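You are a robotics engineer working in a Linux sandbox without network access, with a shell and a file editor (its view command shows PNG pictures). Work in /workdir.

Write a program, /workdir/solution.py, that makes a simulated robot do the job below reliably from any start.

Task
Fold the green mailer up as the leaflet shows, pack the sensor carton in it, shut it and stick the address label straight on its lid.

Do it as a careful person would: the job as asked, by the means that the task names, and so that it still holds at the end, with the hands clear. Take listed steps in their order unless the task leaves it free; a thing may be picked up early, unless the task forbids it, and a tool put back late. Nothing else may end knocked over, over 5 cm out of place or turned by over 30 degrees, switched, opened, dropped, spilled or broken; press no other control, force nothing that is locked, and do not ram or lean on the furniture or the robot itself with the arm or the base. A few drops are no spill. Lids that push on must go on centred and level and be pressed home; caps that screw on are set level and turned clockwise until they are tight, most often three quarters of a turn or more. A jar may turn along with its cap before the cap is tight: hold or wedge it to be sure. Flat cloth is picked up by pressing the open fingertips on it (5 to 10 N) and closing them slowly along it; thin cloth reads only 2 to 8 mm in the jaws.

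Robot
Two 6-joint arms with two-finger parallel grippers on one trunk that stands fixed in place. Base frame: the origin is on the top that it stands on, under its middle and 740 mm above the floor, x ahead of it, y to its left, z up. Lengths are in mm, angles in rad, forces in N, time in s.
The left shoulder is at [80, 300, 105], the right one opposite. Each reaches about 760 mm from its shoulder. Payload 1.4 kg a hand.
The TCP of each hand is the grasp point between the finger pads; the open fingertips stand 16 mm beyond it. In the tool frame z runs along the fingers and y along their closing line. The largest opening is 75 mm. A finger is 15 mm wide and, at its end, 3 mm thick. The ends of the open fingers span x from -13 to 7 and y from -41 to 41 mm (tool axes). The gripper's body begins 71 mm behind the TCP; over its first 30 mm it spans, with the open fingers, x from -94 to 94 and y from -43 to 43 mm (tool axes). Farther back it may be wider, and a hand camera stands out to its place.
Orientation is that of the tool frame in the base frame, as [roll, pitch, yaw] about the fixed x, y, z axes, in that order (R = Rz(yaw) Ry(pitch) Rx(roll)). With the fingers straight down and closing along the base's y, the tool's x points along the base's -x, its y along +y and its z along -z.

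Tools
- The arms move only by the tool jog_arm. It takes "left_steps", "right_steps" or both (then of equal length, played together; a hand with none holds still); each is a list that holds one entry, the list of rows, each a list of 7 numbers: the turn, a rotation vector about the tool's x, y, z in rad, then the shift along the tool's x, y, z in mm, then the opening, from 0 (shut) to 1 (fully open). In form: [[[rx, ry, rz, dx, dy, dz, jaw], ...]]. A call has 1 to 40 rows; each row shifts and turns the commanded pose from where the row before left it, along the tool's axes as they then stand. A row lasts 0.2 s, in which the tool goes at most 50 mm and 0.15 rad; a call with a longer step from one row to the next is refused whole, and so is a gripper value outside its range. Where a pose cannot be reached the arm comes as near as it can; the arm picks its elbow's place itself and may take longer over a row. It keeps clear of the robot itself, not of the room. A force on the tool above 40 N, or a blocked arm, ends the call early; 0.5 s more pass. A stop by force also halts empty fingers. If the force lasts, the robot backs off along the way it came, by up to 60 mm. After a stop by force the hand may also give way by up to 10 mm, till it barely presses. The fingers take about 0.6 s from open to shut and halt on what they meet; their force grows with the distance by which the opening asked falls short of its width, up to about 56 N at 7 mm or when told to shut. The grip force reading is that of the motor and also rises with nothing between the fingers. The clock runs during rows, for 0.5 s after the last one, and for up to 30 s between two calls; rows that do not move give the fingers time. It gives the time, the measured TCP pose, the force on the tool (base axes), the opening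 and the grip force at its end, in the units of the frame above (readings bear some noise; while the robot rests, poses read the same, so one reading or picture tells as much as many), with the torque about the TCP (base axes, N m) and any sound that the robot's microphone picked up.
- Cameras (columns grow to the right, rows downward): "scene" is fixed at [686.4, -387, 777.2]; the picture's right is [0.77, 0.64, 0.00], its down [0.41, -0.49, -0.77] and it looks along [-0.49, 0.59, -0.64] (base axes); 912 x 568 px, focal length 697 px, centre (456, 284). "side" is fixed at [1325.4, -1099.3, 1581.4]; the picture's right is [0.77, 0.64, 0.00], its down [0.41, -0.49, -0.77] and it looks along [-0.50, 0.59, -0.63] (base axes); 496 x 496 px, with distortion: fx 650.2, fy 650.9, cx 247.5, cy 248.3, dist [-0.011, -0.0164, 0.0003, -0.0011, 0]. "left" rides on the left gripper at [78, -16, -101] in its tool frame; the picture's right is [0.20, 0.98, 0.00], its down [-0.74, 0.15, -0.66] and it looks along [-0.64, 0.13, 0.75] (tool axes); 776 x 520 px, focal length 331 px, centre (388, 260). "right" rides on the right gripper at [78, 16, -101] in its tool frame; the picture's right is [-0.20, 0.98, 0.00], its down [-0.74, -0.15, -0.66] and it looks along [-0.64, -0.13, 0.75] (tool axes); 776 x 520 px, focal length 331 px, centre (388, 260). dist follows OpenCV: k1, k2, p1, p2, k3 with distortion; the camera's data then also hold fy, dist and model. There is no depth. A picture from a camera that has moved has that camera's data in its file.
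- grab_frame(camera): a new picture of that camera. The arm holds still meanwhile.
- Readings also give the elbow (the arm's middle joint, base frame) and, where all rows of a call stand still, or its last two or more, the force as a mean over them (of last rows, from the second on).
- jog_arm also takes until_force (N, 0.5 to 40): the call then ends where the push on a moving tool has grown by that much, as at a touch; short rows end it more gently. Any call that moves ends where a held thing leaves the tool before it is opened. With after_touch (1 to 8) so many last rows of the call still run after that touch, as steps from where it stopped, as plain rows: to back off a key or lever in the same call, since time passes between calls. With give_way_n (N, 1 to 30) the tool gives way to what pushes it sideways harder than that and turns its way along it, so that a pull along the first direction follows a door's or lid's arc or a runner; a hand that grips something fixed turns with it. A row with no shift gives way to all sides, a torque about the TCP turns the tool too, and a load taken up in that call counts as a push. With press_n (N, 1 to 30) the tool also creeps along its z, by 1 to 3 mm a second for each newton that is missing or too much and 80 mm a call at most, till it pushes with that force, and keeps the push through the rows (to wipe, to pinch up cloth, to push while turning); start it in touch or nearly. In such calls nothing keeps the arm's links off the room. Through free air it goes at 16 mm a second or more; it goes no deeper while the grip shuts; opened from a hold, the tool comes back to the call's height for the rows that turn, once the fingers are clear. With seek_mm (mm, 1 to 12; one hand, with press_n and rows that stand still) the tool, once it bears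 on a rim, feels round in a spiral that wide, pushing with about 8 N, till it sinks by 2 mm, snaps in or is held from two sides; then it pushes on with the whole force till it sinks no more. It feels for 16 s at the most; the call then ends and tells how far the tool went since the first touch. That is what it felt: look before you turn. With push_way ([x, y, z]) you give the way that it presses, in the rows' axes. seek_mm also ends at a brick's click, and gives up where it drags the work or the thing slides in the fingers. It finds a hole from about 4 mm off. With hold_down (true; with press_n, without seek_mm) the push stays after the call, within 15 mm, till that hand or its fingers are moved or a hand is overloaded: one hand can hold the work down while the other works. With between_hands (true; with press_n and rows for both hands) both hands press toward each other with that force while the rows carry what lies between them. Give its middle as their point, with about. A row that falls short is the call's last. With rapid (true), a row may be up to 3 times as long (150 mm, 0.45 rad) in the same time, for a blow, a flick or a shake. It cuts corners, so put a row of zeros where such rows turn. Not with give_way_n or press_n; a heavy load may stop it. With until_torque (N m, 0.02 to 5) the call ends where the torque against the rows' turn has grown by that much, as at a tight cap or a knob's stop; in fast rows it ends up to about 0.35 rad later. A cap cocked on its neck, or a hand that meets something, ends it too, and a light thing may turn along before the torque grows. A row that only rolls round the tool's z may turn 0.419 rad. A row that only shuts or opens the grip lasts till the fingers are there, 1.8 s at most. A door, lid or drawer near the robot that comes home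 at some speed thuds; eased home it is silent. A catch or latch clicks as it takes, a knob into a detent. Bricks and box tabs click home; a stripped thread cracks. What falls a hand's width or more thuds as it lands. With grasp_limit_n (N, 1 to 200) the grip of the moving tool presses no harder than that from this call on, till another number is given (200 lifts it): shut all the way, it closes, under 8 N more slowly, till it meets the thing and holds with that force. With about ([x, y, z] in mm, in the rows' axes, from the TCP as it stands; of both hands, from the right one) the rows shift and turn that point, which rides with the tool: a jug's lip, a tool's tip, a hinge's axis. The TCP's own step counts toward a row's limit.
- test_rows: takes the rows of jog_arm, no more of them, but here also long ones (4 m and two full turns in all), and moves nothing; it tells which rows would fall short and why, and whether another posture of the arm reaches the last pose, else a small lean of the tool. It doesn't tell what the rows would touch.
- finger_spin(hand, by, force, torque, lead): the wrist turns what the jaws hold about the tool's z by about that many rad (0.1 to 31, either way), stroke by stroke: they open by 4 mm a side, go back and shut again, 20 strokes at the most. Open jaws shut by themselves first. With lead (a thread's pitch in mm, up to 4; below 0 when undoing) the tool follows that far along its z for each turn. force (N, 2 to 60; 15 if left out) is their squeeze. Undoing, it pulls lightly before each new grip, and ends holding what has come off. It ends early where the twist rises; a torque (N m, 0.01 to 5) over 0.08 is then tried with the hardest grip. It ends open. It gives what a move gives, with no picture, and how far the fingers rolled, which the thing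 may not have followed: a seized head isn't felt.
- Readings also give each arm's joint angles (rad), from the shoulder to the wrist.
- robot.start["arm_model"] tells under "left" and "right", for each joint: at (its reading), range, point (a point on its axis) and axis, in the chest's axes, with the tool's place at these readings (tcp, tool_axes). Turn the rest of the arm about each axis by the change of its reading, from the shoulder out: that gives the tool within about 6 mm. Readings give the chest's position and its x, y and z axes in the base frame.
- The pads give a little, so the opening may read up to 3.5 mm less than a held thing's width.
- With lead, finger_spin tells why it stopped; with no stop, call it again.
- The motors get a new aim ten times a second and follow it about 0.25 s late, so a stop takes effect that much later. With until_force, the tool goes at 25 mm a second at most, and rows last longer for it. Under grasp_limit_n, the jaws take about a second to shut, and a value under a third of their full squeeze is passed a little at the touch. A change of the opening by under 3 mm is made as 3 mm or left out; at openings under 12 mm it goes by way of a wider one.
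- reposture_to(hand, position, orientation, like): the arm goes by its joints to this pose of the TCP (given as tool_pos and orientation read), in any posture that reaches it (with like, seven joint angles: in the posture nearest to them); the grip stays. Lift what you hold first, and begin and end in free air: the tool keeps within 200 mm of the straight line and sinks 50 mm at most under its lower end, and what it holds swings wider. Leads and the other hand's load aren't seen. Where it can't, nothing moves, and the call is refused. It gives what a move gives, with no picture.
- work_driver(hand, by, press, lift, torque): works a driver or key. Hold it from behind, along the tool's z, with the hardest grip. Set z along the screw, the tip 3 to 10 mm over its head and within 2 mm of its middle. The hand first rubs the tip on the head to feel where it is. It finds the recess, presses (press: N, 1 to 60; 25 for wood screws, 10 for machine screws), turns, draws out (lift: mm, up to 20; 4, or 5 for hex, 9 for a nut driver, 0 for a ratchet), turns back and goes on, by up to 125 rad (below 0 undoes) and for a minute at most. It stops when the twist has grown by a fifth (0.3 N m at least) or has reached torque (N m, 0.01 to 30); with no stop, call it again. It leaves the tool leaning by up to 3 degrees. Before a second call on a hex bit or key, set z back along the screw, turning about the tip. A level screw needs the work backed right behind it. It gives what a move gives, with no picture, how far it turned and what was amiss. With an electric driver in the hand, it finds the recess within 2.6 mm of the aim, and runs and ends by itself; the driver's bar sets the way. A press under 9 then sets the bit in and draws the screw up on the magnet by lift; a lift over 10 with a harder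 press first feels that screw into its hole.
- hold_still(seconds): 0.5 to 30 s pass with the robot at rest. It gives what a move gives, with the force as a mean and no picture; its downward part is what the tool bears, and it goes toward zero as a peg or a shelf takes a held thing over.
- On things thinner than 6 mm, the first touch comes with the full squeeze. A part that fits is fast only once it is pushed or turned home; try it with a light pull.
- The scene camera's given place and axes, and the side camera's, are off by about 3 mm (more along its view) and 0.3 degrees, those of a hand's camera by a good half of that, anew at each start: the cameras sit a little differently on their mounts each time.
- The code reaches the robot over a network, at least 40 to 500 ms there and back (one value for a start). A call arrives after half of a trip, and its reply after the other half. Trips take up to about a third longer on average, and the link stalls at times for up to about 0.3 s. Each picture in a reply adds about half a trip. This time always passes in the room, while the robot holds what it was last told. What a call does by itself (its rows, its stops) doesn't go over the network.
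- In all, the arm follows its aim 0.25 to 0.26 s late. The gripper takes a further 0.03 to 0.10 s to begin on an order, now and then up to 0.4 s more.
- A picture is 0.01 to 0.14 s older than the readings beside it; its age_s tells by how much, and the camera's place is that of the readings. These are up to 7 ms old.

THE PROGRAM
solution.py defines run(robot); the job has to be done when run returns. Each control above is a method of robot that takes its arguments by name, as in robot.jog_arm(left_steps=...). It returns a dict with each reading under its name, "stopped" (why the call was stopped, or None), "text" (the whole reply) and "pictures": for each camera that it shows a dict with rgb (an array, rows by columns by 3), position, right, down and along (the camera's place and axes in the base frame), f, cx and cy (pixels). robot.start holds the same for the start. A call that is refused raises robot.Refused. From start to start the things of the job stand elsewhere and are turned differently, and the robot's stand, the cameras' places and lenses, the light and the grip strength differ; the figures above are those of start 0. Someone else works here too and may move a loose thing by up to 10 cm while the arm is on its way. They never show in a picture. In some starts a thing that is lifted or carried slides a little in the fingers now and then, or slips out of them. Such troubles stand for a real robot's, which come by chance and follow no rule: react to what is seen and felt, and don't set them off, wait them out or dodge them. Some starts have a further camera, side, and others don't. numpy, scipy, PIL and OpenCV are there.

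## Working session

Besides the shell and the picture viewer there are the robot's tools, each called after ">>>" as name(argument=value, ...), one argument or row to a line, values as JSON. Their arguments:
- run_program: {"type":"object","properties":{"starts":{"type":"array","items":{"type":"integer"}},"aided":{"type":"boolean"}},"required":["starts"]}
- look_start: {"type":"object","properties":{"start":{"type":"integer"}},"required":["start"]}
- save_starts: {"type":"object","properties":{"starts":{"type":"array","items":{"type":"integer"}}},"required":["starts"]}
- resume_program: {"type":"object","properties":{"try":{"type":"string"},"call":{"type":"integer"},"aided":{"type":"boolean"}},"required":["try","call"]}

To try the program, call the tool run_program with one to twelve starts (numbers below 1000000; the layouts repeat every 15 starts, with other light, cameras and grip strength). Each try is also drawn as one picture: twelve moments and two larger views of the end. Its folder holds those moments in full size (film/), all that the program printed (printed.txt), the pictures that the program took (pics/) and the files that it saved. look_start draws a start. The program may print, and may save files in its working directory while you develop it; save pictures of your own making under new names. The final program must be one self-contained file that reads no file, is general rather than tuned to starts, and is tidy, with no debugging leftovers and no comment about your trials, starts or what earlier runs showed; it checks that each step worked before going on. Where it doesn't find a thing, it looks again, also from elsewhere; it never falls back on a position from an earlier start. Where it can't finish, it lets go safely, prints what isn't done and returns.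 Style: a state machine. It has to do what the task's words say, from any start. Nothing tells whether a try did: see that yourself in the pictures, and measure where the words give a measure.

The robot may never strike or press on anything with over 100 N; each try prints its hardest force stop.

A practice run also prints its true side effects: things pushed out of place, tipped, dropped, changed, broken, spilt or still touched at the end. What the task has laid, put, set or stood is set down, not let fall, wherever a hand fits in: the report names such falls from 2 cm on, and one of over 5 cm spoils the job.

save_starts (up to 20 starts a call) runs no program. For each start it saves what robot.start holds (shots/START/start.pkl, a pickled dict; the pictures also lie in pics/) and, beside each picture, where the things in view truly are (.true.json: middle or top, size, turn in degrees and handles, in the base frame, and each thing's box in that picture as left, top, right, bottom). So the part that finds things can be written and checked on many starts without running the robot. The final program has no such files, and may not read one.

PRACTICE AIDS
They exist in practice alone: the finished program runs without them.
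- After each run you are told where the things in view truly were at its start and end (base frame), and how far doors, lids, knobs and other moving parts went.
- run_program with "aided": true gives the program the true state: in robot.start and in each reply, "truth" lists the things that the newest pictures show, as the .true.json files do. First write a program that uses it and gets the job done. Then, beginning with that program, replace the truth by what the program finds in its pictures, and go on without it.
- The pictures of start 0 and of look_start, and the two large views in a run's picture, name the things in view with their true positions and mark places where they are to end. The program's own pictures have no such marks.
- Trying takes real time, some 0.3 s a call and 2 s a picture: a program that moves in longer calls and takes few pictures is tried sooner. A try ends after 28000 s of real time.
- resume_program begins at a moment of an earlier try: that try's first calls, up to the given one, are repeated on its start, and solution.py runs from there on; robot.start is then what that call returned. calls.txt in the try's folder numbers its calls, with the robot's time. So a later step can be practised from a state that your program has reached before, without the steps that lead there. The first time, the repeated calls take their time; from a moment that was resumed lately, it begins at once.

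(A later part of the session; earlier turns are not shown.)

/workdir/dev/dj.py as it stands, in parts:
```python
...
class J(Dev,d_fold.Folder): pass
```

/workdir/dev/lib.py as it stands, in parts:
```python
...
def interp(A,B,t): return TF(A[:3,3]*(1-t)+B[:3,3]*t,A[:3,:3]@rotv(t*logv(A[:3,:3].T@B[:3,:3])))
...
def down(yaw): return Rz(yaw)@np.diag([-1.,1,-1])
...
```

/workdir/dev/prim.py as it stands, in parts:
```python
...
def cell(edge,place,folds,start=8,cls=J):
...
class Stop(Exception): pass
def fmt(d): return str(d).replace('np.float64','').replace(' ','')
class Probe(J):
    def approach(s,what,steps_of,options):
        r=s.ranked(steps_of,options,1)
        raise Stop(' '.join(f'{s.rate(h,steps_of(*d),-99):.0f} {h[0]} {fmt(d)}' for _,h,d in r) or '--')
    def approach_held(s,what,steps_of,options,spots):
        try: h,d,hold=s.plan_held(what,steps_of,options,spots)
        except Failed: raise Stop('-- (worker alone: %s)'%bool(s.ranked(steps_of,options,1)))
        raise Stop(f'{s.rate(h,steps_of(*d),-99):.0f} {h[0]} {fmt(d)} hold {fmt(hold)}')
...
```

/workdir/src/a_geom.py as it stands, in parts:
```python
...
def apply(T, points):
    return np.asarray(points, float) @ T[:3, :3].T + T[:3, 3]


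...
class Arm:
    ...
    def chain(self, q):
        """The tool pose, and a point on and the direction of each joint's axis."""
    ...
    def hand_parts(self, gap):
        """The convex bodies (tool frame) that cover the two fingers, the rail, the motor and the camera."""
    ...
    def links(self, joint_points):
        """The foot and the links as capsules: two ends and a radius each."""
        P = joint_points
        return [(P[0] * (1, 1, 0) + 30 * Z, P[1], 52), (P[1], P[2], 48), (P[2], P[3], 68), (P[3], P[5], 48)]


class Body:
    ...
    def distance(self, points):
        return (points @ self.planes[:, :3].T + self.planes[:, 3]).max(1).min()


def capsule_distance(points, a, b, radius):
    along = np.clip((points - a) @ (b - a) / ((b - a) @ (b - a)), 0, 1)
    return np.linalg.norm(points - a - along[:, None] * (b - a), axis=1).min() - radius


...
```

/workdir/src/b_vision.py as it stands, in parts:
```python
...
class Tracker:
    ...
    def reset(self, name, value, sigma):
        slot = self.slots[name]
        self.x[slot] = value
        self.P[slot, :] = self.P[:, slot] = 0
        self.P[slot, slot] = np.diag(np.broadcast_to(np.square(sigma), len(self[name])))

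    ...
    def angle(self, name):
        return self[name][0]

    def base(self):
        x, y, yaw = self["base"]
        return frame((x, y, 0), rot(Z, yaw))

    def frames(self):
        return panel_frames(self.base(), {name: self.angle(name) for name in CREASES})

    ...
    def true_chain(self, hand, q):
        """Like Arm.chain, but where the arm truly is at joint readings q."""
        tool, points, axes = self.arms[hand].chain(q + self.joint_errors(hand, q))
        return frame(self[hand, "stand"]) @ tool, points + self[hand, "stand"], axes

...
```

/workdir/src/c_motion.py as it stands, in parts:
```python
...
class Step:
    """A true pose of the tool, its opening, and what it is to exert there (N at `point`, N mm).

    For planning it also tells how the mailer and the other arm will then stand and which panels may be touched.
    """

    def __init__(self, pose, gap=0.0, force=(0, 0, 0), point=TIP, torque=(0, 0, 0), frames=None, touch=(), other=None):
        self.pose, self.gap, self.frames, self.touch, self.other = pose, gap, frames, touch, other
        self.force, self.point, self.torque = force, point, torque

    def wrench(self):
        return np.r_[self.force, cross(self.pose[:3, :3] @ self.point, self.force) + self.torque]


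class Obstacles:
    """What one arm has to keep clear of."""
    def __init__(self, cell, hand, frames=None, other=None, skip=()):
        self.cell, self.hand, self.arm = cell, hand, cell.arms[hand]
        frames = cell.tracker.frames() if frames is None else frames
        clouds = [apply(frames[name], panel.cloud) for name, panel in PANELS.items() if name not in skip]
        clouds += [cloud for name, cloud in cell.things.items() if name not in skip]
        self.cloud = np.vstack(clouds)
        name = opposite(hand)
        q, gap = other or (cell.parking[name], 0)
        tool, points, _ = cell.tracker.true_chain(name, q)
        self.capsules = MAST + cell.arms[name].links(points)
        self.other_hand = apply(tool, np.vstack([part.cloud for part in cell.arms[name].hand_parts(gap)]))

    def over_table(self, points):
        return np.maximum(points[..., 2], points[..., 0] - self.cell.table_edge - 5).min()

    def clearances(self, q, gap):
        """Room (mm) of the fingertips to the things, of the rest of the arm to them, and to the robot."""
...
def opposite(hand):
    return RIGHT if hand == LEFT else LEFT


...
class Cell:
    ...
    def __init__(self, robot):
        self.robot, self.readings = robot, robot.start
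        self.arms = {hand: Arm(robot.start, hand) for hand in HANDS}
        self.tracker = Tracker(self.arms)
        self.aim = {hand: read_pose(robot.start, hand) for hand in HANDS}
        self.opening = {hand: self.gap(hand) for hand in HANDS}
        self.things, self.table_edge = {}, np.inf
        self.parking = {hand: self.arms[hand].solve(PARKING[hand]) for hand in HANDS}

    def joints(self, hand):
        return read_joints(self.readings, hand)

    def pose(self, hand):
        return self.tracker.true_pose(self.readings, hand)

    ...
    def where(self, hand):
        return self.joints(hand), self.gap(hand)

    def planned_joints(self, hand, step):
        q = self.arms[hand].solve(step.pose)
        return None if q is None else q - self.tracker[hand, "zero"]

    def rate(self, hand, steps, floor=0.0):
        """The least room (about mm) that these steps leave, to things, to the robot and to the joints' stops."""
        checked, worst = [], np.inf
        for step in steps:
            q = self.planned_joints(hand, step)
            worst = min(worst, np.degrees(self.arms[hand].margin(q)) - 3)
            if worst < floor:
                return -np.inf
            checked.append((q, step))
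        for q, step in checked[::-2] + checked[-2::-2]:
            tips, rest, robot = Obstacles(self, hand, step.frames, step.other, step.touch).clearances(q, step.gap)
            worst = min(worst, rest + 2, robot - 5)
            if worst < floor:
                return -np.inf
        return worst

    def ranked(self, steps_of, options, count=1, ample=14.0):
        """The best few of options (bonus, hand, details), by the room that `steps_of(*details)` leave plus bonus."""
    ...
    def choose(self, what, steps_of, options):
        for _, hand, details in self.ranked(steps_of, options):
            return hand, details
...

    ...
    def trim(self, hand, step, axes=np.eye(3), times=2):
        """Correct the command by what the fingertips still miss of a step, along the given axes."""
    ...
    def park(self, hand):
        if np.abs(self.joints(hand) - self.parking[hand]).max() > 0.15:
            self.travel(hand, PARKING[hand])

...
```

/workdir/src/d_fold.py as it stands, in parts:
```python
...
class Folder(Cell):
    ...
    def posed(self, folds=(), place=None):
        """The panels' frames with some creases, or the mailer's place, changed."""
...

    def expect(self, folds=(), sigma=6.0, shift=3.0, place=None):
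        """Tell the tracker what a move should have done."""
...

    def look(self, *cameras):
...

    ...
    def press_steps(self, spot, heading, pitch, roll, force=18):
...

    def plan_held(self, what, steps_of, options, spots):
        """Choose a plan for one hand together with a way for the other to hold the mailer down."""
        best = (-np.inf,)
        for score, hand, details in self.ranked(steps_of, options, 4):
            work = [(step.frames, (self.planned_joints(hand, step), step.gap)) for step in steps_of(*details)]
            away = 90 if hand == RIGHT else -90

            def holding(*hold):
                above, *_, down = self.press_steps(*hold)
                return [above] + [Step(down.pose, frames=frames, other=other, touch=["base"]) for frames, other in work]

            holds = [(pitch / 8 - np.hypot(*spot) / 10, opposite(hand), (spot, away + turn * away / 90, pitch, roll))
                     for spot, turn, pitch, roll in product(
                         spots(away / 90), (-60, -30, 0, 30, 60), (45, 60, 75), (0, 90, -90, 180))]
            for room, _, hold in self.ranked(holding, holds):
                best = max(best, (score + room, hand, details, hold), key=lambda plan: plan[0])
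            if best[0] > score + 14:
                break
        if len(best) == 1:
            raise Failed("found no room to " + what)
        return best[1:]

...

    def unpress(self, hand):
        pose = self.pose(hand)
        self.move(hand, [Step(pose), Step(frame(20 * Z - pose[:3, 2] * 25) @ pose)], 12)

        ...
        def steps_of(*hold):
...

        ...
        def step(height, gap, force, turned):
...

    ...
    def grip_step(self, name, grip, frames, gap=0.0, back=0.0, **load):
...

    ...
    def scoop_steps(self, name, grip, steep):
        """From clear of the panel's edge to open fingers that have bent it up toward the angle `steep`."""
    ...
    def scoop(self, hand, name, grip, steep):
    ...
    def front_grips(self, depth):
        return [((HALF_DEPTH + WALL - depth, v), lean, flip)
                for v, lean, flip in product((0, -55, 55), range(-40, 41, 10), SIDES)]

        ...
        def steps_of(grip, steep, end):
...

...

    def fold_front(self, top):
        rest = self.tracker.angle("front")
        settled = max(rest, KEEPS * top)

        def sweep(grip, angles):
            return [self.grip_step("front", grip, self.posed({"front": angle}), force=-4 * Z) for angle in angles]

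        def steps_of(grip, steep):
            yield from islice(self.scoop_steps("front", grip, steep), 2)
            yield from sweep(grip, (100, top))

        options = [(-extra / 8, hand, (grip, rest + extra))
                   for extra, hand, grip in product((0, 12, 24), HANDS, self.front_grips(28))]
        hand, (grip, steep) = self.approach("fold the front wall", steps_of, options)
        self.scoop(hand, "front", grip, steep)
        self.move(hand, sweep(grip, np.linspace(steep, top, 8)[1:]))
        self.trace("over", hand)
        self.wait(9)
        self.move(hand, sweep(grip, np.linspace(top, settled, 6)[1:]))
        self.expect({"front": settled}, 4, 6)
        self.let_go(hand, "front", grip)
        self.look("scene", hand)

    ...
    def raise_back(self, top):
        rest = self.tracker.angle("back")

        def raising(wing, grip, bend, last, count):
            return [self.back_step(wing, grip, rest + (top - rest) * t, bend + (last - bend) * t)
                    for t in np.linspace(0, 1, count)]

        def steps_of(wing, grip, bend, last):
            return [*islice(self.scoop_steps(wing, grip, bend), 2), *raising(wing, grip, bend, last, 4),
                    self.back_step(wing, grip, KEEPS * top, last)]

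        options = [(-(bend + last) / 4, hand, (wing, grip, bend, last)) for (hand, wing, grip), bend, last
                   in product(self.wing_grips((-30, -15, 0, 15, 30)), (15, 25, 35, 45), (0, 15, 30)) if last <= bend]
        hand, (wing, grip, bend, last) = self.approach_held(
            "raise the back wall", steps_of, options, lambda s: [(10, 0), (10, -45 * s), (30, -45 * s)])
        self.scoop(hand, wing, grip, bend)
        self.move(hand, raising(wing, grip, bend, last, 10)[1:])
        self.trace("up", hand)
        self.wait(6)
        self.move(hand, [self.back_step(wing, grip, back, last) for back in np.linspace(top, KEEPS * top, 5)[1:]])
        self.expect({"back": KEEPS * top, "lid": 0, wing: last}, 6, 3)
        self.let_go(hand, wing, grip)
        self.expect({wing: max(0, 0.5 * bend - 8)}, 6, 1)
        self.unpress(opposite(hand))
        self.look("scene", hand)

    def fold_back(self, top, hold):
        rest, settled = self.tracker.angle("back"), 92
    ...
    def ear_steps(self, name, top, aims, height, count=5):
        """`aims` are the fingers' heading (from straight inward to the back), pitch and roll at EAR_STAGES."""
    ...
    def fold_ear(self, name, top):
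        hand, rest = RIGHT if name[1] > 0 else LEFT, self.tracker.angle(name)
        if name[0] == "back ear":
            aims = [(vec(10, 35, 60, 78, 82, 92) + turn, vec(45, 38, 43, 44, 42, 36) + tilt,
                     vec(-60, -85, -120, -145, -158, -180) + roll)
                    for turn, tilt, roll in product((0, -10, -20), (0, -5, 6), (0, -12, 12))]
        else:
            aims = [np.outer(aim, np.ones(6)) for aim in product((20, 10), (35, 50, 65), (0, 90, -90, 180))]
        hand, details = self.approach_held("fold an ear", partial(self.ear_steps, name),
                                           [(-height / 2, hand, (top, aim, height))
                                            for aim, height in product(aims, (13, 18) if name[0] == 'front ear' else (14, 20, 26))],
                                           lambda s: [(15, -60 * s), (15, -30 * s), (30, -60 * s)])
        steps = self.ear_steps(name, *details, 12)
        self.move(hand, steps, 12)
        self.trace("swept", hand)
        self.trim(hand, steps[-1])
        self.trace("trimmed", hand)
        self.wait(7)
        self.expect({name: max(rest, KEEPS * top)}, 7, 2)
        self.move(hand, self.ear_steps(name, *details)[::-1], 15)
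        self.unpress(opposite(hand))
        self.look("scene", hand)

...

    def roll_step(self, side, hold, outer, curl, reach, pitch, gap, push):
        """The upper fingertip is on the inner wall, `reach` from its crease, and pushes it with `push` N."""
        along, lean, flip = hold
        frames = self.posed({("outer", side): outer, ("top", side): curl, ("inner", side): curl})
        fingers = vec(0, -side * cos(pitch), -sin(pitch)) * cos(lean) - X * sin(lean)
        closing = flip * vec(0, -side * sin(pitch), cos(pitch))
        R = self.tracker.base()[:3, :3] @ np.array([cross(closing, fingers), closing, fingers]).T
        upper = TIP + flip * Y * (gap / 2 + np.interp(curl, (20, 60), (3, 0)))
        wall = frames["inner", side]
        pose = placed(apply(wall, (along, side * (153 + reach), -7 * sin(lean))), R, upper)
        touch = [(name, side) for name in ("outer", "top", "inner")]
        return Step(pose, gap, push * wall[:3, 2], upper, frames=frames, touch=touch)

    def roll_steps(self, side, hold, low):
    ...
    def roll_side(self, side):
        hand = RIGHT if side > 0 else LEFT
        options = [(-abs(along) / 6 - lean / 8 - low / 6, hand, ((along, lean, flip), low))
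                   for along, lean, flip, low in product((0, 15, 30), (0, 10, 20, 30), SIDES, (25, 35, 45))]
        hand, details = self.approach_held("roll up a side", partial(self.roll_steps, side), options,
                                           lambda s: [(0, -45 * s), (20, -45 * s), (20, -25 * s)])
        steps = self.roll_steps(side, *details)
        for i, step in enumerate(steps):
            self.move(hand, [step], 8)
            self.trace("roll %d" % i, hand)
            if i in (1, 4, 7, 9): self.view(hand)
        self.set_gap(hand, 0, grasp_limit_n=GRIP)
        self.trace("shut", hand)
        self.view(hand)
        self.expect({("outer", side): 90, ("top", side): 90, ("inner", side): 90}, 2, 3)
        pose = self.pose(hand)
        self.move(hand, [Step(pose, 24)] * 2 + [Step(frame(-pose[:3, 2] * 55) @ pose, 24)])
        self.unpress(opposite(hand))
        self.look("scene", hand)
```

```bash
cd /workdir/dev; cat >> prim.py <<'E'
PN=['tipA','tipB','rootA','rootB','rail','motor','stalk','cam']
def why(c,hand,step):
    q=c.planned_joints(hand,step)
    if q is None: return -99,'far'
    arm=c.arms[hand]; mm=np.minimum(q-arm.limits[:,0],arm.limits[:,1]-q); res=[(np.degrees(mm.min())-3,'j%d'%mm.argmin())]
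    tool,pts,_=c.tracker.true_chain(hand,q); fr=step.frames or c.tracker.frames(); ob=Obstacles(c,hand,step.frames,step.other,step.touch)
    for pn,part in list(zip(PN,arm.hand_parts(step.gap)))[2:]:
        res.append((ob.over_table(apply(tool,part.cloud))+2,pn+'/table'))
        for n,P in PANELS.items():
            if n not in step.touch: res.append((part.distance(apply(inv(tool)@fr[n],P.cloud))+.5,pn+'/'+ab(n)))
        for n,cl in c.things.items():
            if n not in step.touch: res.append((part.distance(apply(inv(tool),cl))+.5,pn+'/'+n))
    for i,l in enumerate(arm.links(pts)[1:]): res.append((min(capsule_distance(ob.cloud,*l),ob.over_table(l[1])-l[2])+2,'link%d'%(i+1)))
    res.append((ob.clearances(q,step.gap)[2]-5,'robot'))
    return min(res)
def explain(c,steps_of,options,n=4):
    out=[]
    for b,h,d in options:
        st=list(steps_of(*d)); out.append((min(c.rate(h,[s],-40) for s in st),h,d,st))
    for r,h,d,st in sorted(out,key=lambda o:-o[0])[:n]: print('    ',h[0],fmt(d)[:60],' '.join('%.0f:%s'%w if w[0]<12 else '.' for w in (why(c,h,s) for s in st)))
class Explain(J):
    def approach(s,what,steps_of,options): explain(s,steps_of,options); raise Stop('')
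    def approach_held(s,what,steps_of,options,spots):
        explain(s,steps_of,options,3)
        for score,hand,d in s.ranked(steps_of,options,1):
            work=[(st.frames,(s.planned_joints(hand,st),st.gap)) for st in steps_of(*d)]
            def holding(*hold):
                above,*_,down=s.press_steps(*hold); return [above]+[Step(down.pose,frames=f,other=o,touch=['base']) for f,o in work[::2]]
            print('   holders'); explain(s,holding,s.holds(opposite(hand),spots))
        raise Stop('')
def expl(edge,place,folds,f,start=8):
    try: f(cell(edge,place,folds,start,Explain))
    except Stop: pass
E
python3 - <<'E'
s=open('../src/d_fold.py').read()
i=s.index("            away = 90 if hand == RIGHT"); j=s.index("            for room, _, hold in self.ranked(holding, holds):")
s=s[:i]+'''
            def holding(*hold):
                above, *_, down = self.press_steps(*hold)
                return [above] + [Step(down.pose, frames=frames, other=other, touch=["base"]) for frames, other in work]

'''+s[j:].replace("self.ranked(holding, holds)","self.ranked(holding, self.holds(opposite(hand), spots))")
s=s.replace('''    def plan_held(''','''    def holds(self, hand, spots):
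        side = 1 if hand == LEFT else -1
        return [(pitch / 8 - np.hypot(*spot) / 10, hand, (spot, side * (90 + turn), pitch, roll)) for spot, turn, pitch, roll
                in product(spots(side), (-60, -30, 0, 30, 60), (45, 60, 75), (0, 90, -90, 180))]

    def plan_held(''')
open('../src/d_fold.py','w').write(s)
E
cat > t12.py <<'E'
from prim import *
F={'front':83,'back':83,**{(n,s):85 for n in ('front ear','back ear') for s in SIDES}}
expl(400,(325,0,-180),{**F,('outer',1):27},lambda c:c.roll_side(1))
expl(345,(270,0,-180),{**F,('outer',1):27},lambda c:c.roll_side(1),2)
expl(345,(270,0,-180),{'front':83,'back':40},lambda c:c.fold_back(146,1),2)
expl(400,(325,0,-180),{'front':83,'back':40},lambda c:c.fold_back(146,1),8)
E
python3 t12.py
```

```text
     r ((30,10,1),25) 8:rail/table 8:rail/table . . . . 5:rootA/w+ 4:rootA/LI 3:rootA/LI 3:rootB/w+ 2:rootB/w+
     r ((30,10,1),35) . . . . . . 5:rootA/w+ 4:rootA/LI 3:rootA/LI 3:rootB/w+ 2:rootB/w+
     r ((30,10,1),45) . . . . . . 5:rootA/w+ 4:rootA/LI 3:rootA/LI 3:rootB/w+ 2:rootB/w+
   holders
     l ((20,-45),90,60,180) 12:rootB/fe- -0:rail/FR -0:rail/FR -0:rail/FR -0:rail/FR -0:rail/FR -0:robot
     l ((0,-45),120,60,180) 7:rail/LI 0:rail/LI 0:rail/LI 0:rail/LI 0:rail/LI 0:rail/LI -1:robot
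     l ((20,-45),60,60,180) 8:rail/w- 2:rootB/fe- 2:rootB/fe- 2:rootB/fe- 2:rootB/fe- 2:rootB/fe- -2:robot
     l ((0,-45),90,60,180) 12:rail/w- 1:rail/be- 1:rail/be- 1:rail/be- 1:rail/be- 1:rail/be- -2:robot
     r ((30,0,1),45) -5:robot 6:robot 8:robot . . 1:rootA/w+ 1:rootA/w+ 0:rootA/LI -0:rootA/LI -1:rootA/LI -0:rootB/w+
     r ((30,0,1),35) -5:robot -2:robot -1:robot 11:robot . 1:rootA/w+ 1:rootA/w+ 0:rootA/LI -0:rootA/LI -1:rootA/LI -0:rootB/w+
     r ((30,0,1),25) -2:robot -6:robot -6:robot 1:robot . 1:rootA/w+ 1:rootA/w+ 0:rootA/LI -0:rootA/LI -1:rootA/LI -0:rootB/w+
     r (('wing',1),((-180,103),15,1),(12.0),-12) . . . -7:j2
     r (('wing',1),((-180,103),15,1),(24.0),-12) . . 5:j2 -7:j2
     l (('wing',-1),((-180,-103),-15,-1),(12.0),-12) . . . -7:j2
     l (('wing',-1),((-180,-103),-15,-1),(24.0),-12) . . 4:j2 -7:j2
     l (('wing',-1),((-180,-103),-15,-1),(12.0),-12) 5:j3 . . 3:j2
     l (('wing',-1),((-180,-103),-15,-1),(24.0),-12) . . . 3:j2
     r (('wing',1),((-180,103),15,1),(12.0),-12) 5:j3 . . 3:j2
     r (('wing',1),((-180,103),15,1),(24.0),-12) . . . 3:j2
```

```bash
cd /workdir/dev; python3 - <<'E'
s=open('../src/c_motion.py').read()
s=s.replace("q, gap = other or (cell.parking[name], 0)","q, gap = other or (cell.where(name) if name in cell.holding else (cell.parking[name], 0))")
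s=s.replace("self.things, self.table_edge = {}, np.inf","self.things, self.table_edge, self.holding = {}, np.inf, {}")
s=s.replace('''    For planning it also tells how the mailer and the other arm will then stand and which panels may be touched.
    """

    def __init__(self, pose, gap=0.0, force=(0, 0, 0), point=TIP, torque=(0, 0, 0), frames=None, touch=(), other=None):
        self.pose, self.gap, self.frames, self.touch, self.other = pose, gap, frames, touch, other''','''    For planning it also tells how the mailer will then stand and which panels may be touched.
    """

    def __init__(self, pose, gap=0.0, force=(0, 0, 0), point=TIP, torque=(0, 0, 0), frames=None, touch=()):
        self.pose, self.gap, self.frames, self.touch = pose, gap, frames, touch''')
s=s.replace("Obstacles(self, hand, step.frames, step.other, step.touch)","Obstacles(self, hand, step.frames, skip=step.touch)")
s=s.replace('''        if np.abs(self.joints(hand) - self.parking[hand]).max() > 0.15:''','''        if hand not in self.holding and np.abs(self.joints(hand) - self.parking[hand]).max() > 0.15:''')
open('../src/c_motion.py','w').write(s)

s=open('../src/d_fold.py').read()
i=s.index("    def holds(self"); j=s.index("    def unpress(")
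s=s[:i]+'''    def press(self, hand, meanwhile):
        """Hold the base down, clear of the mailer as it will stand `meanwhile`."""
        side = 1 if hand == LEFT else -1

        def steps_of(*hold):
            above, *_, down = self.press_steps(*hold)
            return [above] + [Step(down.pose, frames=frames, touch=["base"]) for frames in meanwhile]

        options = [((turn - pitch) / 10 - u / 5, hand, ((u, -side * 40), side * (90 + turn), pitch, roll))
                   for u, turn, pitch, roll in product((5, 25), (-30, 0, 20, 40), (45, 60, 75), (0, 90, -90, 180))]
        _, hold = self.approach("hold the base down", steps_of, options)
        self.move(hand, self.press_steps(*hold), 10)
        self.trace("holds", hand)
        self.holding[hand] = partial(self.unpress, hand)
        self.expect(shift=2)

    def release(self):
        while self.holding:
            self.holding.popitem()[1]()

'''+s[j:]
s=s.replace('''        hand, (wing, grip, bend, last) = self.approach_held(
            "raise the back wall", steps_of, options, lambda s: [(10, 0), (10, -35 * s)])
''','''        hand = self.choose("raise the back wall", steps_of, options)[0]
        self.press(opposite(hand), [self.posed({"back": back}) for back in (40, 65, top + 5)])
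        hand, (wing, grip, bend, last) = self.approach("raise the back wall", steps_of,
                                                       [option for option in options if option[1] == hand])
''')
s=s.replace('''        self.unpress(opposite(hand))
        self.look("scene", hand)

    def fold_back''','''        self.release()
        self.look("scene", hand)

    def fold_back''')
s=s.replace("        self.unpress(opposite(hand))\n","")
i=s.index('''        hand, details = self.approach_held("fold an ear"'''); j=s.index("        steps = self.ear_steps(name, *details, 12)")
s=s[:i]+'''        options = [(-height / 2, hand, (top, aim, height)) for aim, height in product(aims, (14, 20, 26))]
        hand, details = self.approach("fold an ear", partial(self.ear_steps, name), options)
'''+s[j:]
s=s.replace('''    def fold_front(self, top):''','''    def take(self, hand, place):
        """Grip the front wall, bring the mailer to a place and hold it down there."""
        rest, side = self.tracker.angle("front"), 1 if hand == RIGHT else -1
        start = self.tracker["base"].copy()
        stages = [self.posed({"front": 89}, start + (place - start) * t) for t in np.linspace(0, 1, 5)]

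        def steps_of(grip):
            return [*islice(self.scoop_steps("front", grip, rest), 2),
                    *(self.grip_step("front", grip, frames) for frames in stages[::2])]

        options = [(side * (grip[0][1] / 10 + grip[1] / 3), hand, (grip,)) for grip in self.front_grips(26)
                   if abs(grip[0][1]) < 40 and abs(grip[1]) < 35]
        self.release()
        _, (grip,) = self.approach("take the mailer", steps_of, options)
        self.scoop(hand, "front", grip, rest)
        self.move(hand, [self.grip_step("front", grip, frames, force=-Z) for frames in stages], 16)
        self.trim(hand, self.grip_step("front", grip, stages[-1]), np.eye(3)[:2], 1)
        self.move(hand, [self.grip_step("front", grip, stages[-1], force=-16 * Z)], 8)
        self.expect({"front": 89}, 3, 6, place)
        self.trace("holds", hand)
        self.holding[hand] = partial(self.let_go, hand, "front", grip)
        self.look("scene")

    def fold_front(self, top):''')
s=s.replace("for v, lean, flip in product((0, -55, 55), range(-40, 41, 10), SIDES)]","for v, lean, flip in product((0, -30, 30, -55, 55), range(-40, 41, 10), SIDES)]")
s=s.replace('''    def roll_step(self, side, hold, outer, curl, reach, pitch, gap, push):
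        """The upper fingertip is on the inner wall, `reach` from its crease, and pushes it with `push` N."""
        along, lean, flip = hold
''','''    def roll_step(self, side, hold, outer, curl, reach, pitch, gap, push):
        """The upper fingertip is on the inner wall, `reach` from its crease, and pushes it with `push` N."""
        along, first, last, flip = hold
        lean = np.interp(outer + curl, (45, 125), (first, last))
''')
i=s.index("        options = [(-abs(along) / 6"); j=s.index("        steps = self.roll_steps(side, *details)")
s=s[:i]+'''        options = [(-abs(last - first) / 8 - low / 6, hand, ((along, first, last, flip), low))
                   for (along, last), first, flip, low
                   in product(((36, 10), (29, 20), (22, 30)), (-10, 0, 10, 20), SIDES, (25, 35, 45))]
        hand, details = self.approach("roll up a side", partial(self.roll_steps, side), options)
'''+s[j:]
open('../src/d_fold.py','w').write(s)

s=open('prim.py').read()
i=s.index("class Probe(J)"); j=s.index("PN=[")
s=s[:i]+'''def setq(c,h,step):
    r=c.robot.robot.r; c.aim[h]=step.pose; c.robot.robot.T[h]=step.pose; r[h+'_joint angles']=np.insert(c.planned_joints(h,step),2,0); r[h+'_tool_pos']=step.pose[:3,3]; r[h+'_orientation']=Rotation.from_matrix(step.pose[:3,:3]).as_euler('xyz'); r[h+'_finger_gap']=3; c.readings=r
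class Probe(J):
    out=''; detail=False
    def approach(s,what,steps_of,options):
        r=s.ranked(steps_of,options,1)
        hold=what.startswith(('take','hold'))
        if s.detail and not(hold and r): explain(s,steps_of,options)
        s.out+=' '.join(f'{s.rate(h,steps_of(*d),-99):.0f} {h[0]} {fmt(d)[:s.width]}' for _,h,d in r) or '--'
        if hold and r:
            _,h,d=r[0]; st=list(steps_of(*d))[-1]; setq(s,h,st); s.holding[h]=lambda:0; s.out+=' || '
            if what.startswith('take'): B=st.frames['base']; s.tracker['base'][:]=(*B[:2,3],np.degrees(np.arctan2(B[1,0],B[0,0]))); s.tracker.reset('front',89,1); raise Held()
            return h,d
        raise Stop()
    def move(s,*a,**k): pass
    def trace(s,*a): pass
    def take(s,*a):
        try: J.take(s,*a)
        except Held: pass
class Held(Exception): pass
def probe(edge,place,folds,f,start=8,detail=False,width=50):
    c=cell(edge,place,folds,start,Probe); t0=time.time(); c.detail=detail; c.width=width
    try: f(c)
    except Stop: pass
    except Failed as e: c.out+=str(e)
    return f'{c.out} [{time.time()-t0:.1f}s]'
'''+s[j:s.index("class Explain")]
s=s.replace("ob=Obstacles(c,hand,step.frames,step.other,step.touch)","ob=Obstacles(c,hand,step.frames,skip=step.touch)")
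open('prim.py','w').write(s)
E
cat > t7.py <<'E'
from prim import *
F0={'front':83,'back':83}
F={**F0,**{(n,s):85 for n in ('front ear','back ear') for s in SIDES}}
edge,st=eval(sys.argv[1])
for dx in (65,45):
  for y,turn in ((0,0),(60,0),(120,0),(60,15),(60,-15)):
    P0=(edge-70,0,-180); P=vec(edge-dx,y,-180+turn); print(P)
    print('  roll',probe(edge,P0,{**F,('outer',1):27},lambda c:(c.take(LEFT,P),c.roll_side(1)),st))
    print('  ears',*[probe(edge,P0,F0,lambda c:(c.take(LEFT,P),c.fold_ear((n,1),145)),st,width=0) for n in ('back ear','front ear')])
E
python3 t7.py 400,8 > o1.txt & python3 t7.py 345,2 > o2.txt; wait; cat o1.txt o2.txt
```

```text
[ 335.    0. -180.]
  roll 28 l (((88.5,-30),-30,1),) || -- [0.4s]
  ears 28 l  || -- [0.6s] 28 l  || 1 r  [0.4s]
[ 335.   60. -180.]
  roll 28 l (((88.5,-30),-30,1),) || -- [0.4s]
  ears 28 l  || -- [0.6s] 28 l  || 1 r  [0.4s]
[ 335.  120. -180.]
  roll 26 l (((88.5,-30),-30,1),) || -- [0.4s]
  ears 26 l  || -- [0.6s] 26 l  || 1 r  [0.5s]
[ 335.   60. -165.]
  roll 27 l (((88.5,-30),-30,1),) || -- [0.3s]
  ears 27 l  || -- [0.5s] 27 l  || 6 r  [0.4s]
[ 335.   60. -195.]
  roll 28 l (((88.5,-30),-30,1),) || -- [0.3s]
  ears 28 l  || -- [0.6s] 28 l  || -- [0.3s]
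[ 355.    0. -180.]
  roll 28 l (((88.5,-30),-30,1),) || -- [0.2s]
  ears 28 l  || -- [0.4s] 28 l  || 0 r  [0.2s]
[ 355.   60. -180.]
  roll 28 l (((88.5,-30),-30,1),) || -- [0.2s]
  ears 28 l  || -- [0.4s] 28 l  || 1 r  [0.3s]
[ 355.  120. -180.]
  roll 28 l (((88.5,-30),-30,1),) || -- [0.2s]
  ears 28 l  || -- [0.4s] 28 l  || 2 r  [0.2s]
[ 355.   60. -165.]
  roll 28 l (((88.5,-30),-30,1),) || -- [0.2s]
  ears 28 l  || -- [0.3s] 28 l  || 6 r  [0.2s]
[ 355.   60. -195.]
  roll 28 l (((88.5,-30),-30,1),) || -- [0.2s]
  ears 28 l  || -- [0.4s] 28 l  || -- [0.2s]
[ 280.    0. -180.]
  roll 24 l (((88.5,-30),-30,1),) || -- [0.3s]
  ears 24 l  || -- [0.5s] 24 l  || -- [0.3s]
[ 280.   60. -180.]
  roll 21 l (((88.5,-30),-30,1),) || -- [0.3s]
  ears 21 l  || -- [0.6s] 21 l  || -- [0.3s]
[ 280.  120. -180.]
  roll 16 l (((88.5,-30),-30,1),) || -- [0.3s]
  ears 16 l  || -- [0.6s] 16 l  || 0 r  [0.4s]
[ 280.   60. -165.]
  roll 19 l (((88.5,-30),-30,1),) || -- [0.4s]
  ears 19 l  || -- [0.6s] 19 l  || 3 r  [0.4s]
[ 280.   60. -195.]
  roll 24 l (((88.5,-30),-30,1),) || -- [0.2s]
  ears 24 l  || -- [0.4s] 24 l  || -- [0.3s]
[ 300.    0. -180.]
  roll 24 l (((88.5,-30),-30,1),) || -- [0.3s]
  ears 24 l  || -- [0.5s] 24 l  || -- [0.3s]
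[ 300.   60. -180.]
  roll 24 l (((88.5,-30),-30,1),) || -- [0.3s]
  ears 24 l  || -- [0.6s] 24 l  || -- [0.4s]
[ 300.  120. -180.]
  roll 19 l (((88.5,-30),-30,1),) || -- [0.3s]
  ears 19 l  || -- [0.6s] 19 l  || 1 r  [0.4s]
[ 300.   60. -165.]
  roll 22 l (((88.5,-30),-30,1),) || -- [0.3s]
  ears 22 l  || -- [0.6s] 22 l  || 6 r  [0.4s]
[ 300.   60. -195.]
  roll 24 l (((88.5,-30),-30,1),) || -- [0.2s]
  ears 24 l  || -- [0.3s] 24 l  || -- [0.2s]
```

```bash
cd /workdir/dev; cat > t12.py <<'E'
from prim import *
F0={'front':83,'back':83}
F={**F0,**{(n,s):85 for n in ('front ear','back ear') for s in SIDES}}
edge,st=400,8; P0=(edge-70,0,-180); P=vec(edge-60,60,-180)
print('  roll',probe(edge,P0,{**F,('outer',1):27},lambda c:(c.take(LEFT,P),c.roll_side(1)),st,True))
for n in ('back ear','front ear'): print(probe(edge,P0,F0,lambda c:(c.take(LEFT,P),c.fold_ear((n,1),145)),st,True))
c=cell(edge,P,F0)
for g in [((88.5,-30),-30,1),((88.5,-30),-30,-1),((88.5,-55),-30,1),((88.5,-55),-30,-1),((88.5,-55),-40,-1),((88.5,-55),-40,1)]:
    st=c.grip_step('front',g,c.posed({'front':89})); T=inv(c.tracker.base())@st.pose; q=c.planned_joints(LEFT,st)
    print(g,T[:3,2].round(2),'cam',apply(T,(86,-18,-111)),why(c,LEFT,st),apply(inv(c.tracker.base()),c.arms[LEFT].chain(q)[1][2:]).round().tolist())
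E
python3 t12.py
```

```text
     r ((36,-10,10,1),25) 5:rail/table 5:rail/table . . . 8:rootA/w+ 6:rootA/w+ 6:rootA/LI -1:robot -8:robot -3:robot
     r ((36,-10,10,1),35) . . . . . 9:rootA/w+ 6:rootA/w+ 6:rootA/LI -1:robot -8:robot -3:robot
     r ((36,-10,10,1),45) . . . . . . 6:rootA/w+ 6:rootA/LI -1:robot -8:robot -3:robot
     r ((36,0,10,1),25) 10:rail/table 10:rail/table . . . . 7:rootA/w+ 6:rootA/LI -1:robot -8:robot -3:robot
  roll 28 l (((88.5,-30),-30,1),) || -- [3.4s]
     r (145,(array([-10.,15.,40.,58.,62.,72.]),array([45.,38.,43.,4 . . 6:rail/i+ . 10:rail/w+ . -3:robot
     r (145,(array([-10.,15.,40.,58.,62.,72.]),array([45.,38.,43.,4 . . 10:rail/i+ . 10:rail/w+ . -4:robot
     r (145,(array([-10.,15.,40.,58.,62.,72.]),array([45.,38.,43.,4 . . . . 11:rootA/w+ . -5:robot
     r (145,(array([-10.,15.,40.,58.,62.,72.]),array([51.,44.,49.,5 . . . 9:rail/w+ 2:rootA/w+ 5:rootA/w+ -5:robot
28 l (((88.5,-30),-30,1),) || -- [3.2s]
     r (145,array([[10.,10.,10.,10.,10.,10.],
[35.,35.,35.,35.,35., 6:j2 5:j2 8:j2 8:cam/table 8:cam/table 8:cam/table 4:rootA/FR
     r (145,array([[10.,10.,10.,10.,10.,10.],
[35.,35.,35.,35.,35., 5:j2 1:cam/table 2:cam/table 2:cam/table 2:cam/table 2:cam/table 1:rootA/FR
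     r (145,array([[20.,20.,20.,20.,20.,20.],
[35.,35.,35.,35.,35., -2:j2 -2:j2 1:j2 8:j2 . 6:rail/w+ 5:rootA/w+
     r (145,array([[20.,20.,20.,20.,20.,20.],
[50.,50.,50.,50.,50., 10:j2 9:j2 . . 6:rail/w+ -2:rail/w+ 4:rootA/w+
28 l (((88.5,-30),-30,1),) || 1 r (145,array([[10.,10.,10.,10.,10.,10.],
[35.,35.,35 [2.7s]
((88.5, -30), -30, 1) [-0.   0.5 -0.9] cam [  76.2 -170.6   98.7] (np.float64(28.111459122054484), 'rail/fe-') [[274.0, -235.0, 369.0], [80.0, -100.0, 282.0], [30.0, -64.0, 225.0], [60.0, -68.0, 181.0]]
((88.5, -30), -30, -1) [-0.   0.5 -0.9] cam [ 41.8 -16.4 188.3] (np.float64(-1.123318305337906), 'rootA/fe-') [[279.0, -240.0, 368.0], [74.0, -162.0, 243.0], [23.0, -143.0, 179.0], [59.0, -139.0, 140.0]]
((88.5, -55), -30, 1) [-0.   0.5 -0.9] cam [  76.2 -195.6   98.7] (np.float64(6.459110085509739), 'rootA/fe-') [[284.0, -242.0, 368.0], [79.0, -122.0, 283.0], [28.0, -91.0, 223.0], [60.0, -93.0, 181.0]]
((88.5, -55), -30, -1) [-0.   0.5 -0.9] cam [ 41.8 -41.4 188.3] (np.float64(-0.4081721259841773), 'rootA/fe-') [[283.0, -241.0, 368.0], [71.0, -185.0, 244.0], [22.0, -172.0, 177.0], [59.0, -164.0, 140.0]]
((88.5, -55), -40, -1) [-0.   0.6 -0.8] cam [ 41.8 -68.5 188.3] (np.float64(-1.040237618843894), 'rootA/fe-') [[271.0, -238.0, 369.0], [70.0, -205.0, 220.0], [21.0, -197.0, 153.0], [59.0, -181.0, 120.0]]
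((88.5, -55), -40, 1) [-0.   0.6 -0.8] cam [  75.8 -204.8   73.3] (np.float64(0.214955748752377), 'rootB/fe-') [[295.0, -247.0, 366.0], [83.0, -151.0, 269.0], [26.0, -125.0, 213.0], [59.0, -118.0, 172.0]]
```

```bash
cd /workdir/dev; python3 - <<'E'
s=open('../src/d_fold.py').read()
s=s.replace('''        options = [(side * (grip[0][1] / 10 + grip[1] / 3), hand, (grip,)) for grip in self.front_grips(26)
                   if abs(grip[0][1]) < 40 and abs(grip[1]) < 35]''','''        options = [(lean / 2, hand, ((((HALF_DEPTH + WALL - 22, side * 58), side * lean, -side)),)) for lean in (28, 20, 10)]''')
s=s.replace("product((20, 10), (35, 50, 65), (0, 90, -90, 180))","product((10, -5, -20), (35, 50, 65), (0, 90, -90, 180))")
open('../src/d_fold.py','w').write(s)
E
python3 t7.py 400,8 > o1.txt & python3 t7.py 345,2 > o2.txt; wait; cat o1.txt o2.txt | cut -c1-150 | sed 's/(((92.5,-58),//'
```

```text
[ 335.    0. -180.]
  roll 11 l -20,1),) || -- [0.4s]
  ears 11 l  || 1 r  [0.6s] 11 l  || 1 r  [0.6s]
[ 335.   60. -180.]
  roll 11 l -20,1),) || -- [0.4s]
  ears 11 l  || 1 r  [0.7s] 11 l  || 6 r  [0.6s]
[ 335.  120. -180.]
  roll 11 l -20,1),) || -- [0.4s]
  ears 11 l  || 1 r  [0.7s] 11 l  || 6 r  [0.6s]
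[ 335.   60. -165.]
  roll 11 l -20,1),) || -- [0.3s]
  ears 11 l  || 1 r  [0.5s] 11 l  || 3 r  [0.6s]
[ 335.   60. -195.]
  roll 11 l -20,1),) || -- [0.3s]
  ears 11 l  || 1 r  [0.6s] 11 l  || 5 r  [0.6s]
[ 355.    0. -180.]
  roll 11 l -20,1),) || -- [0.4s]
  ears 11 l  || 1 r  [0.7s] 11 l  || 3 r  [0.6s]
[ 355.   60. -180.]
  roll 11 l -20,1),) || -- [0.4s]
  ears 11 l  || 1 r  [0.7s] 11 l  || 6 r  [0.6s]
[ 355.  120. -180.]
  roll 11 l -20,1),) || -- [0.4s]
  ears 11 l  || 1 r  [0.7s] 11 l  || 6 r  [0.6s]
[ 355.   60. -165.]
  roll 11 l -20,1),) || -- [0.3s]
  ears 11 l  || 1 r  [0.5s] 11 l  || 3 r  [0.6s]
[ 355.   60. -195.]
  roll 11 l -20,1),) || -- [0.3s]
  ears 11 l  || 1 r  [0.7s] 11 l  || 5 r  [0.6s]
[ 280.    0. -180.]
  roll 11 l -20,1),) || -- [0.4s]
  ears 11 l  || -- [0.5s] 11 l  || 5 r  [0.6s]
[ 280.   60. -180.]
  roll 11 l -20,1),) || -- [0.3s]
  ears 11 l  || 1 r  [0.6s] 11 l  || 5 r  [0.6s]
[ 280.  120. -180.]
  roll 11 l -20,1),) || -- [0.3s]
  ears 11 l  || 1 r  [0.7s] 11 l  || 6 r  [0.6s]
[ 280.   60. -165.]
  roll 11 l -20,1),) || -- [0.4s]
  ears 11 l  || 1 r  [0.7s] 11 l  || 3 r  [0.6s]
[ 280.   60. -195.]
  roll 11 l -20,1),) || -- [0.2s]
  ears 11 l  || 1 r  [0.4s] 11 l  || -- [0.5s]
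[ 300.    0. -180.]
  roll 11 l -20,1),) || -- [0.4s]
  ears 11 l  || 1 r  [0.5s] 11 l  || 6 r  [0.7s]
[ 300.   60. -180.]
  roll 11 l -20,1),) || -- [0.4s]
  ears 11 l  || 1 r  [0.7s] 11 l  || 6 r  [0.6s]
[ 300.  120. -180.]
  roll 11 l -20,1),) || -- [0.3s]
  ears 11 l  || 1 r  [0.7s] 11 l  || 6 r  [0.6s]
[ 300.   60. -165.]
  roll 11 l -20,1),) || -- [0.4s]
  ears 11 l  || 1 r  [0.6s] 11 l  || 3 r  [0.6s]
[ 300.   60. -195.]
  roll 11 l -20,1),) || -- [0.2s]
  ears 11 l  || 1 r  [0.4s] 11 l  || 0 r  [0.5s]
```

```bash
cd /workdir/dev; python3 - <<'E'
s=open('prim.py').read()
s=s.replace("    res.append((ob.clearances(q,step.gap)[2]-5,'robot'))","""    res.append((ob.clearances(q,step.gap)[2]-4.9,'robot'))
    o=opposite(hand)
    if o in c.holding:
        To=c.tracker.true_chain(o,c.joints(o))[0]
        for pn,part in zip(PN,arm.hand_parts(step.gap)):
            for on,op in zip(PN,c.arms[o].hand_parts(c.gap(o))): res.append((part.distance(apply(inv(tool)@To,op.cloud))-5,pn+'/o.'+on))""")
s=s.replace("fmt(d)[:60]","''.join(fmt(d).split())[:40]")
open('prim.py','w').write(s)
E
sed -i '/^c=cell/,$d' t12.py; python3 t12.py | cut -c1-220
```

```text
     r ((36,-10,10,1),25) 5:rail/table 5:rail/table . . . 8:rootA/w+ 6:rootA/w+ 6:rootA/LI 4:rootB/w+ 2:rail/o.rootA -2:rail/o.rootA
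     r ((36,-10,10,1),35) . . . . . 9:rootA/w+ 6:rootA/w+ 6:rootA/LI 4:rootB/w+ 2:rail/o.rootA -2:rail/o.rootA
     r ((36,-10,10,1),45) . . . . . . 6:rootA/w+ 6:rootA/LI 4:rootB/w+ 2:rail/o.rootA -2:rail/o.rootA
     r ((36,0,10,1),25) 10:rail/table 10:rail/table . . . . 7:rootA/w+ 6:rootA/LI 4:rootB/w+ 2:rail/o.rootA -2:rail/o.rootA
  roll 11 l (((92.5,-58),-20,1),) || -- [2.4s]
     r (145,(array([-10.,15.,40.,58.,62.,72.]), . . . 9:rail/w+ 2:rootA/w+ 5:rootA/w+ 1:rail/o.rootA
     r (145,(array([0.,25.,50.,68.,72.,82.]),ar . . 4:rail/table . . 9:rail/fe+ 1:rail/o.rootA
     r (145,(array([-10.,15.,40.,58.,62.,72.]), . . 6:rail/i+ . 10:rail/w+ . 0:rail/o.rootA
     r (145,(array([-10.,15.,40.,58.,62.,72.]), . . 8:rail/i+ . . . -0:rail/o.rootA
11 l (((92.5,-58),-20,1),) || 1 r (145,(array([-10.,15.,40.,58.,62.,72.]),array([51. [2.1s]
     r (145,array([[-5.,-5.,-5.,-5.,-5.,-5.],[3 . 7:cam/table 8:cam/table 8:cam/table 8:cam/table 8:cam/table 6:cam/i+
     r (145,array([[-20.,-20.,-20.,-20.,-20.,-2 . 7:cam/table 8:cam/table 8:cam/table 8:cam/table 6:rail/be+ 5:cam/i+
     r (145,array([[-20.,-20.,-20.,-20.,-20.,-2 . . . . . 7:rail/w+ 5:cam/o.rail
     r (145,array([[10.,10.,10.,10.,10.,10.],[3 6:j2 5:j2 8:j2 8:cam/table 8:cam/table 8:cam/table 4:rootA/FR
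11 l (((92.5,-58),-20,1),) || 6 r (145,array([[-5.,-5.,-5.,-5.,-5.,-5.],
[35.,35.,35 [2.5s]
```

```bash
cd /workdir/dev; python3 - <<'E'
s=open('../src/d_fold.py').read()
s=s.replace('''        options = [(lean / 2, hand, ((((HALF_DEPTH + WALL - 22, side * 58), side * lean, -side)),)) for lean in (28, 20, 10)]''','''        options = [(lean / 2, hand, (((HALF_DEPTH + WALL - 18, side * 48), side * lean, side),)) for lean in (0, 7, 14)]''')
open('../src/d_fold.py','w').write(s)
E
python3 t12.py | cut -c1-220;  python3 t7.py 400,8 > o1.txt & python3 t7.py 345,2 > o2.txt; wait; cat o1.txt o2.txt | cut -c1-150 | sed 's/(((96.5,-48),//' | paste - - -
```

```text
     l (((96.5,-48),-14,-1),) -17:j5 -17:j5 -14:j5 -8:j5 -2:j5
     l (((96.5,-48),-7,-1),) -20:j5 -20:j5 -17:j5 -12:j5 -6:j5
     l (((96.5,-48),0,-1),) -24:j5 -23:j5 -20:j5 -15:j5 -9:j5
  roll -- [0.2s]
     l (((96.5,-48),-14,-1),) -17:j5 -17:j5 -14:j5 -8:j5 -2:j5
     l (((96.5,-48),-7,-1),) -20:j5 -20:j5 -17:j5 -12:j5 -6:j5
     l (((96.5,-48),0,-1),) -24:j5 -23:j5 -20:j5 -15:j5 -9:j5
-- [0.2s]
     l (((96.5,-48),-14,-1),) -17:j5 -17:j5 -14:j5 -8:j5 -2:j5
     l (((96.5,-48),-7,-1),) -20:j5 -20:j5 -17:j5 -12:j5 -6:j5
     l (((96.5,-48),0,-1),) -24:j5 -23:j5 -20:j5 -15:j5 -9:j5
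-- [0.2s]
[ 335.    0. -180.]	  roll -- [0.0s]	  ears -- [0.0s] -- [0.0s]
[ 335.   60. -180.]	  roll -- [0.0s]	  ears -- [0.0s] -- [0.0s]
[ 335.  120. -180.]	  roll -- [0.0s]	  ears -- [0.0s] -- [0.0s]
[ 335.   60. -165.]	  roll -- [0.0s]	  ears -- [0.0s] -- [0.0s]
[ 335.   60. -195.]	  roll -- [0.0s]	  ears -- [0.0s] -- [0.0s]
[ 355.    0. -180.]	  roll -- [0.0s]	  ears -- [0.0s] -- [0.0s]
[ 355.   60. -180.]	  roll -- [0.0s]	  ears -- [0.0s] -- [0.0s]
[ 355.  120. -180.]	  roll -- [0.0s]	  ears -- [0.0s] -- [0.0s]
[ 355.   60. -165.]	  roll -- [0.0s]	  ears -- [0.0s] -- [0.0s]
[ 355.   60. -195.]	  roll -- [0.0s]	  ears -- [0.0s] -- [0.0s]
[ 280.    0. -180.]	  roll -- [0.0s]	  ears -- [0.0s] -- [0.0s]
[ 280.   60. -180.]	  roll -- [0.0s]	  ears -- [0.0s] -- [0.0s]
[ 280.  120. -180.]	  roll -- [0.0s]	  ears -- [0.0s] -- [0.0s]
[ 280.   60. -165.]	  roll -- [0.0s]	  ears -- [0.0s] -- [0.0s]
[ 280.   60. -195.]	  roll -- [0.0s]	  ears -- [0.0s] -- [0.0s]
[ 300.    0. -180.]	  roll -- [0.0s]	  ears -- [0.0s] -- [0.0s]
[ 300.   60. -180.]	  roll -- [0.0s]	  ears -- [0.0s] -- [0.0s]
[ 300.  120. -180.]	  roll -- [0.0s]	  ears -- [0.0s] -- [0.0s]
[ 300.   60. -165.]	  roll -- [0.0s]	  ears -- [0.0s] -- [0.0s]
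[ 300.   60. -195.]	  roll -- [0.0s]	  ears -- [0.0s] -- [0.0s]
```

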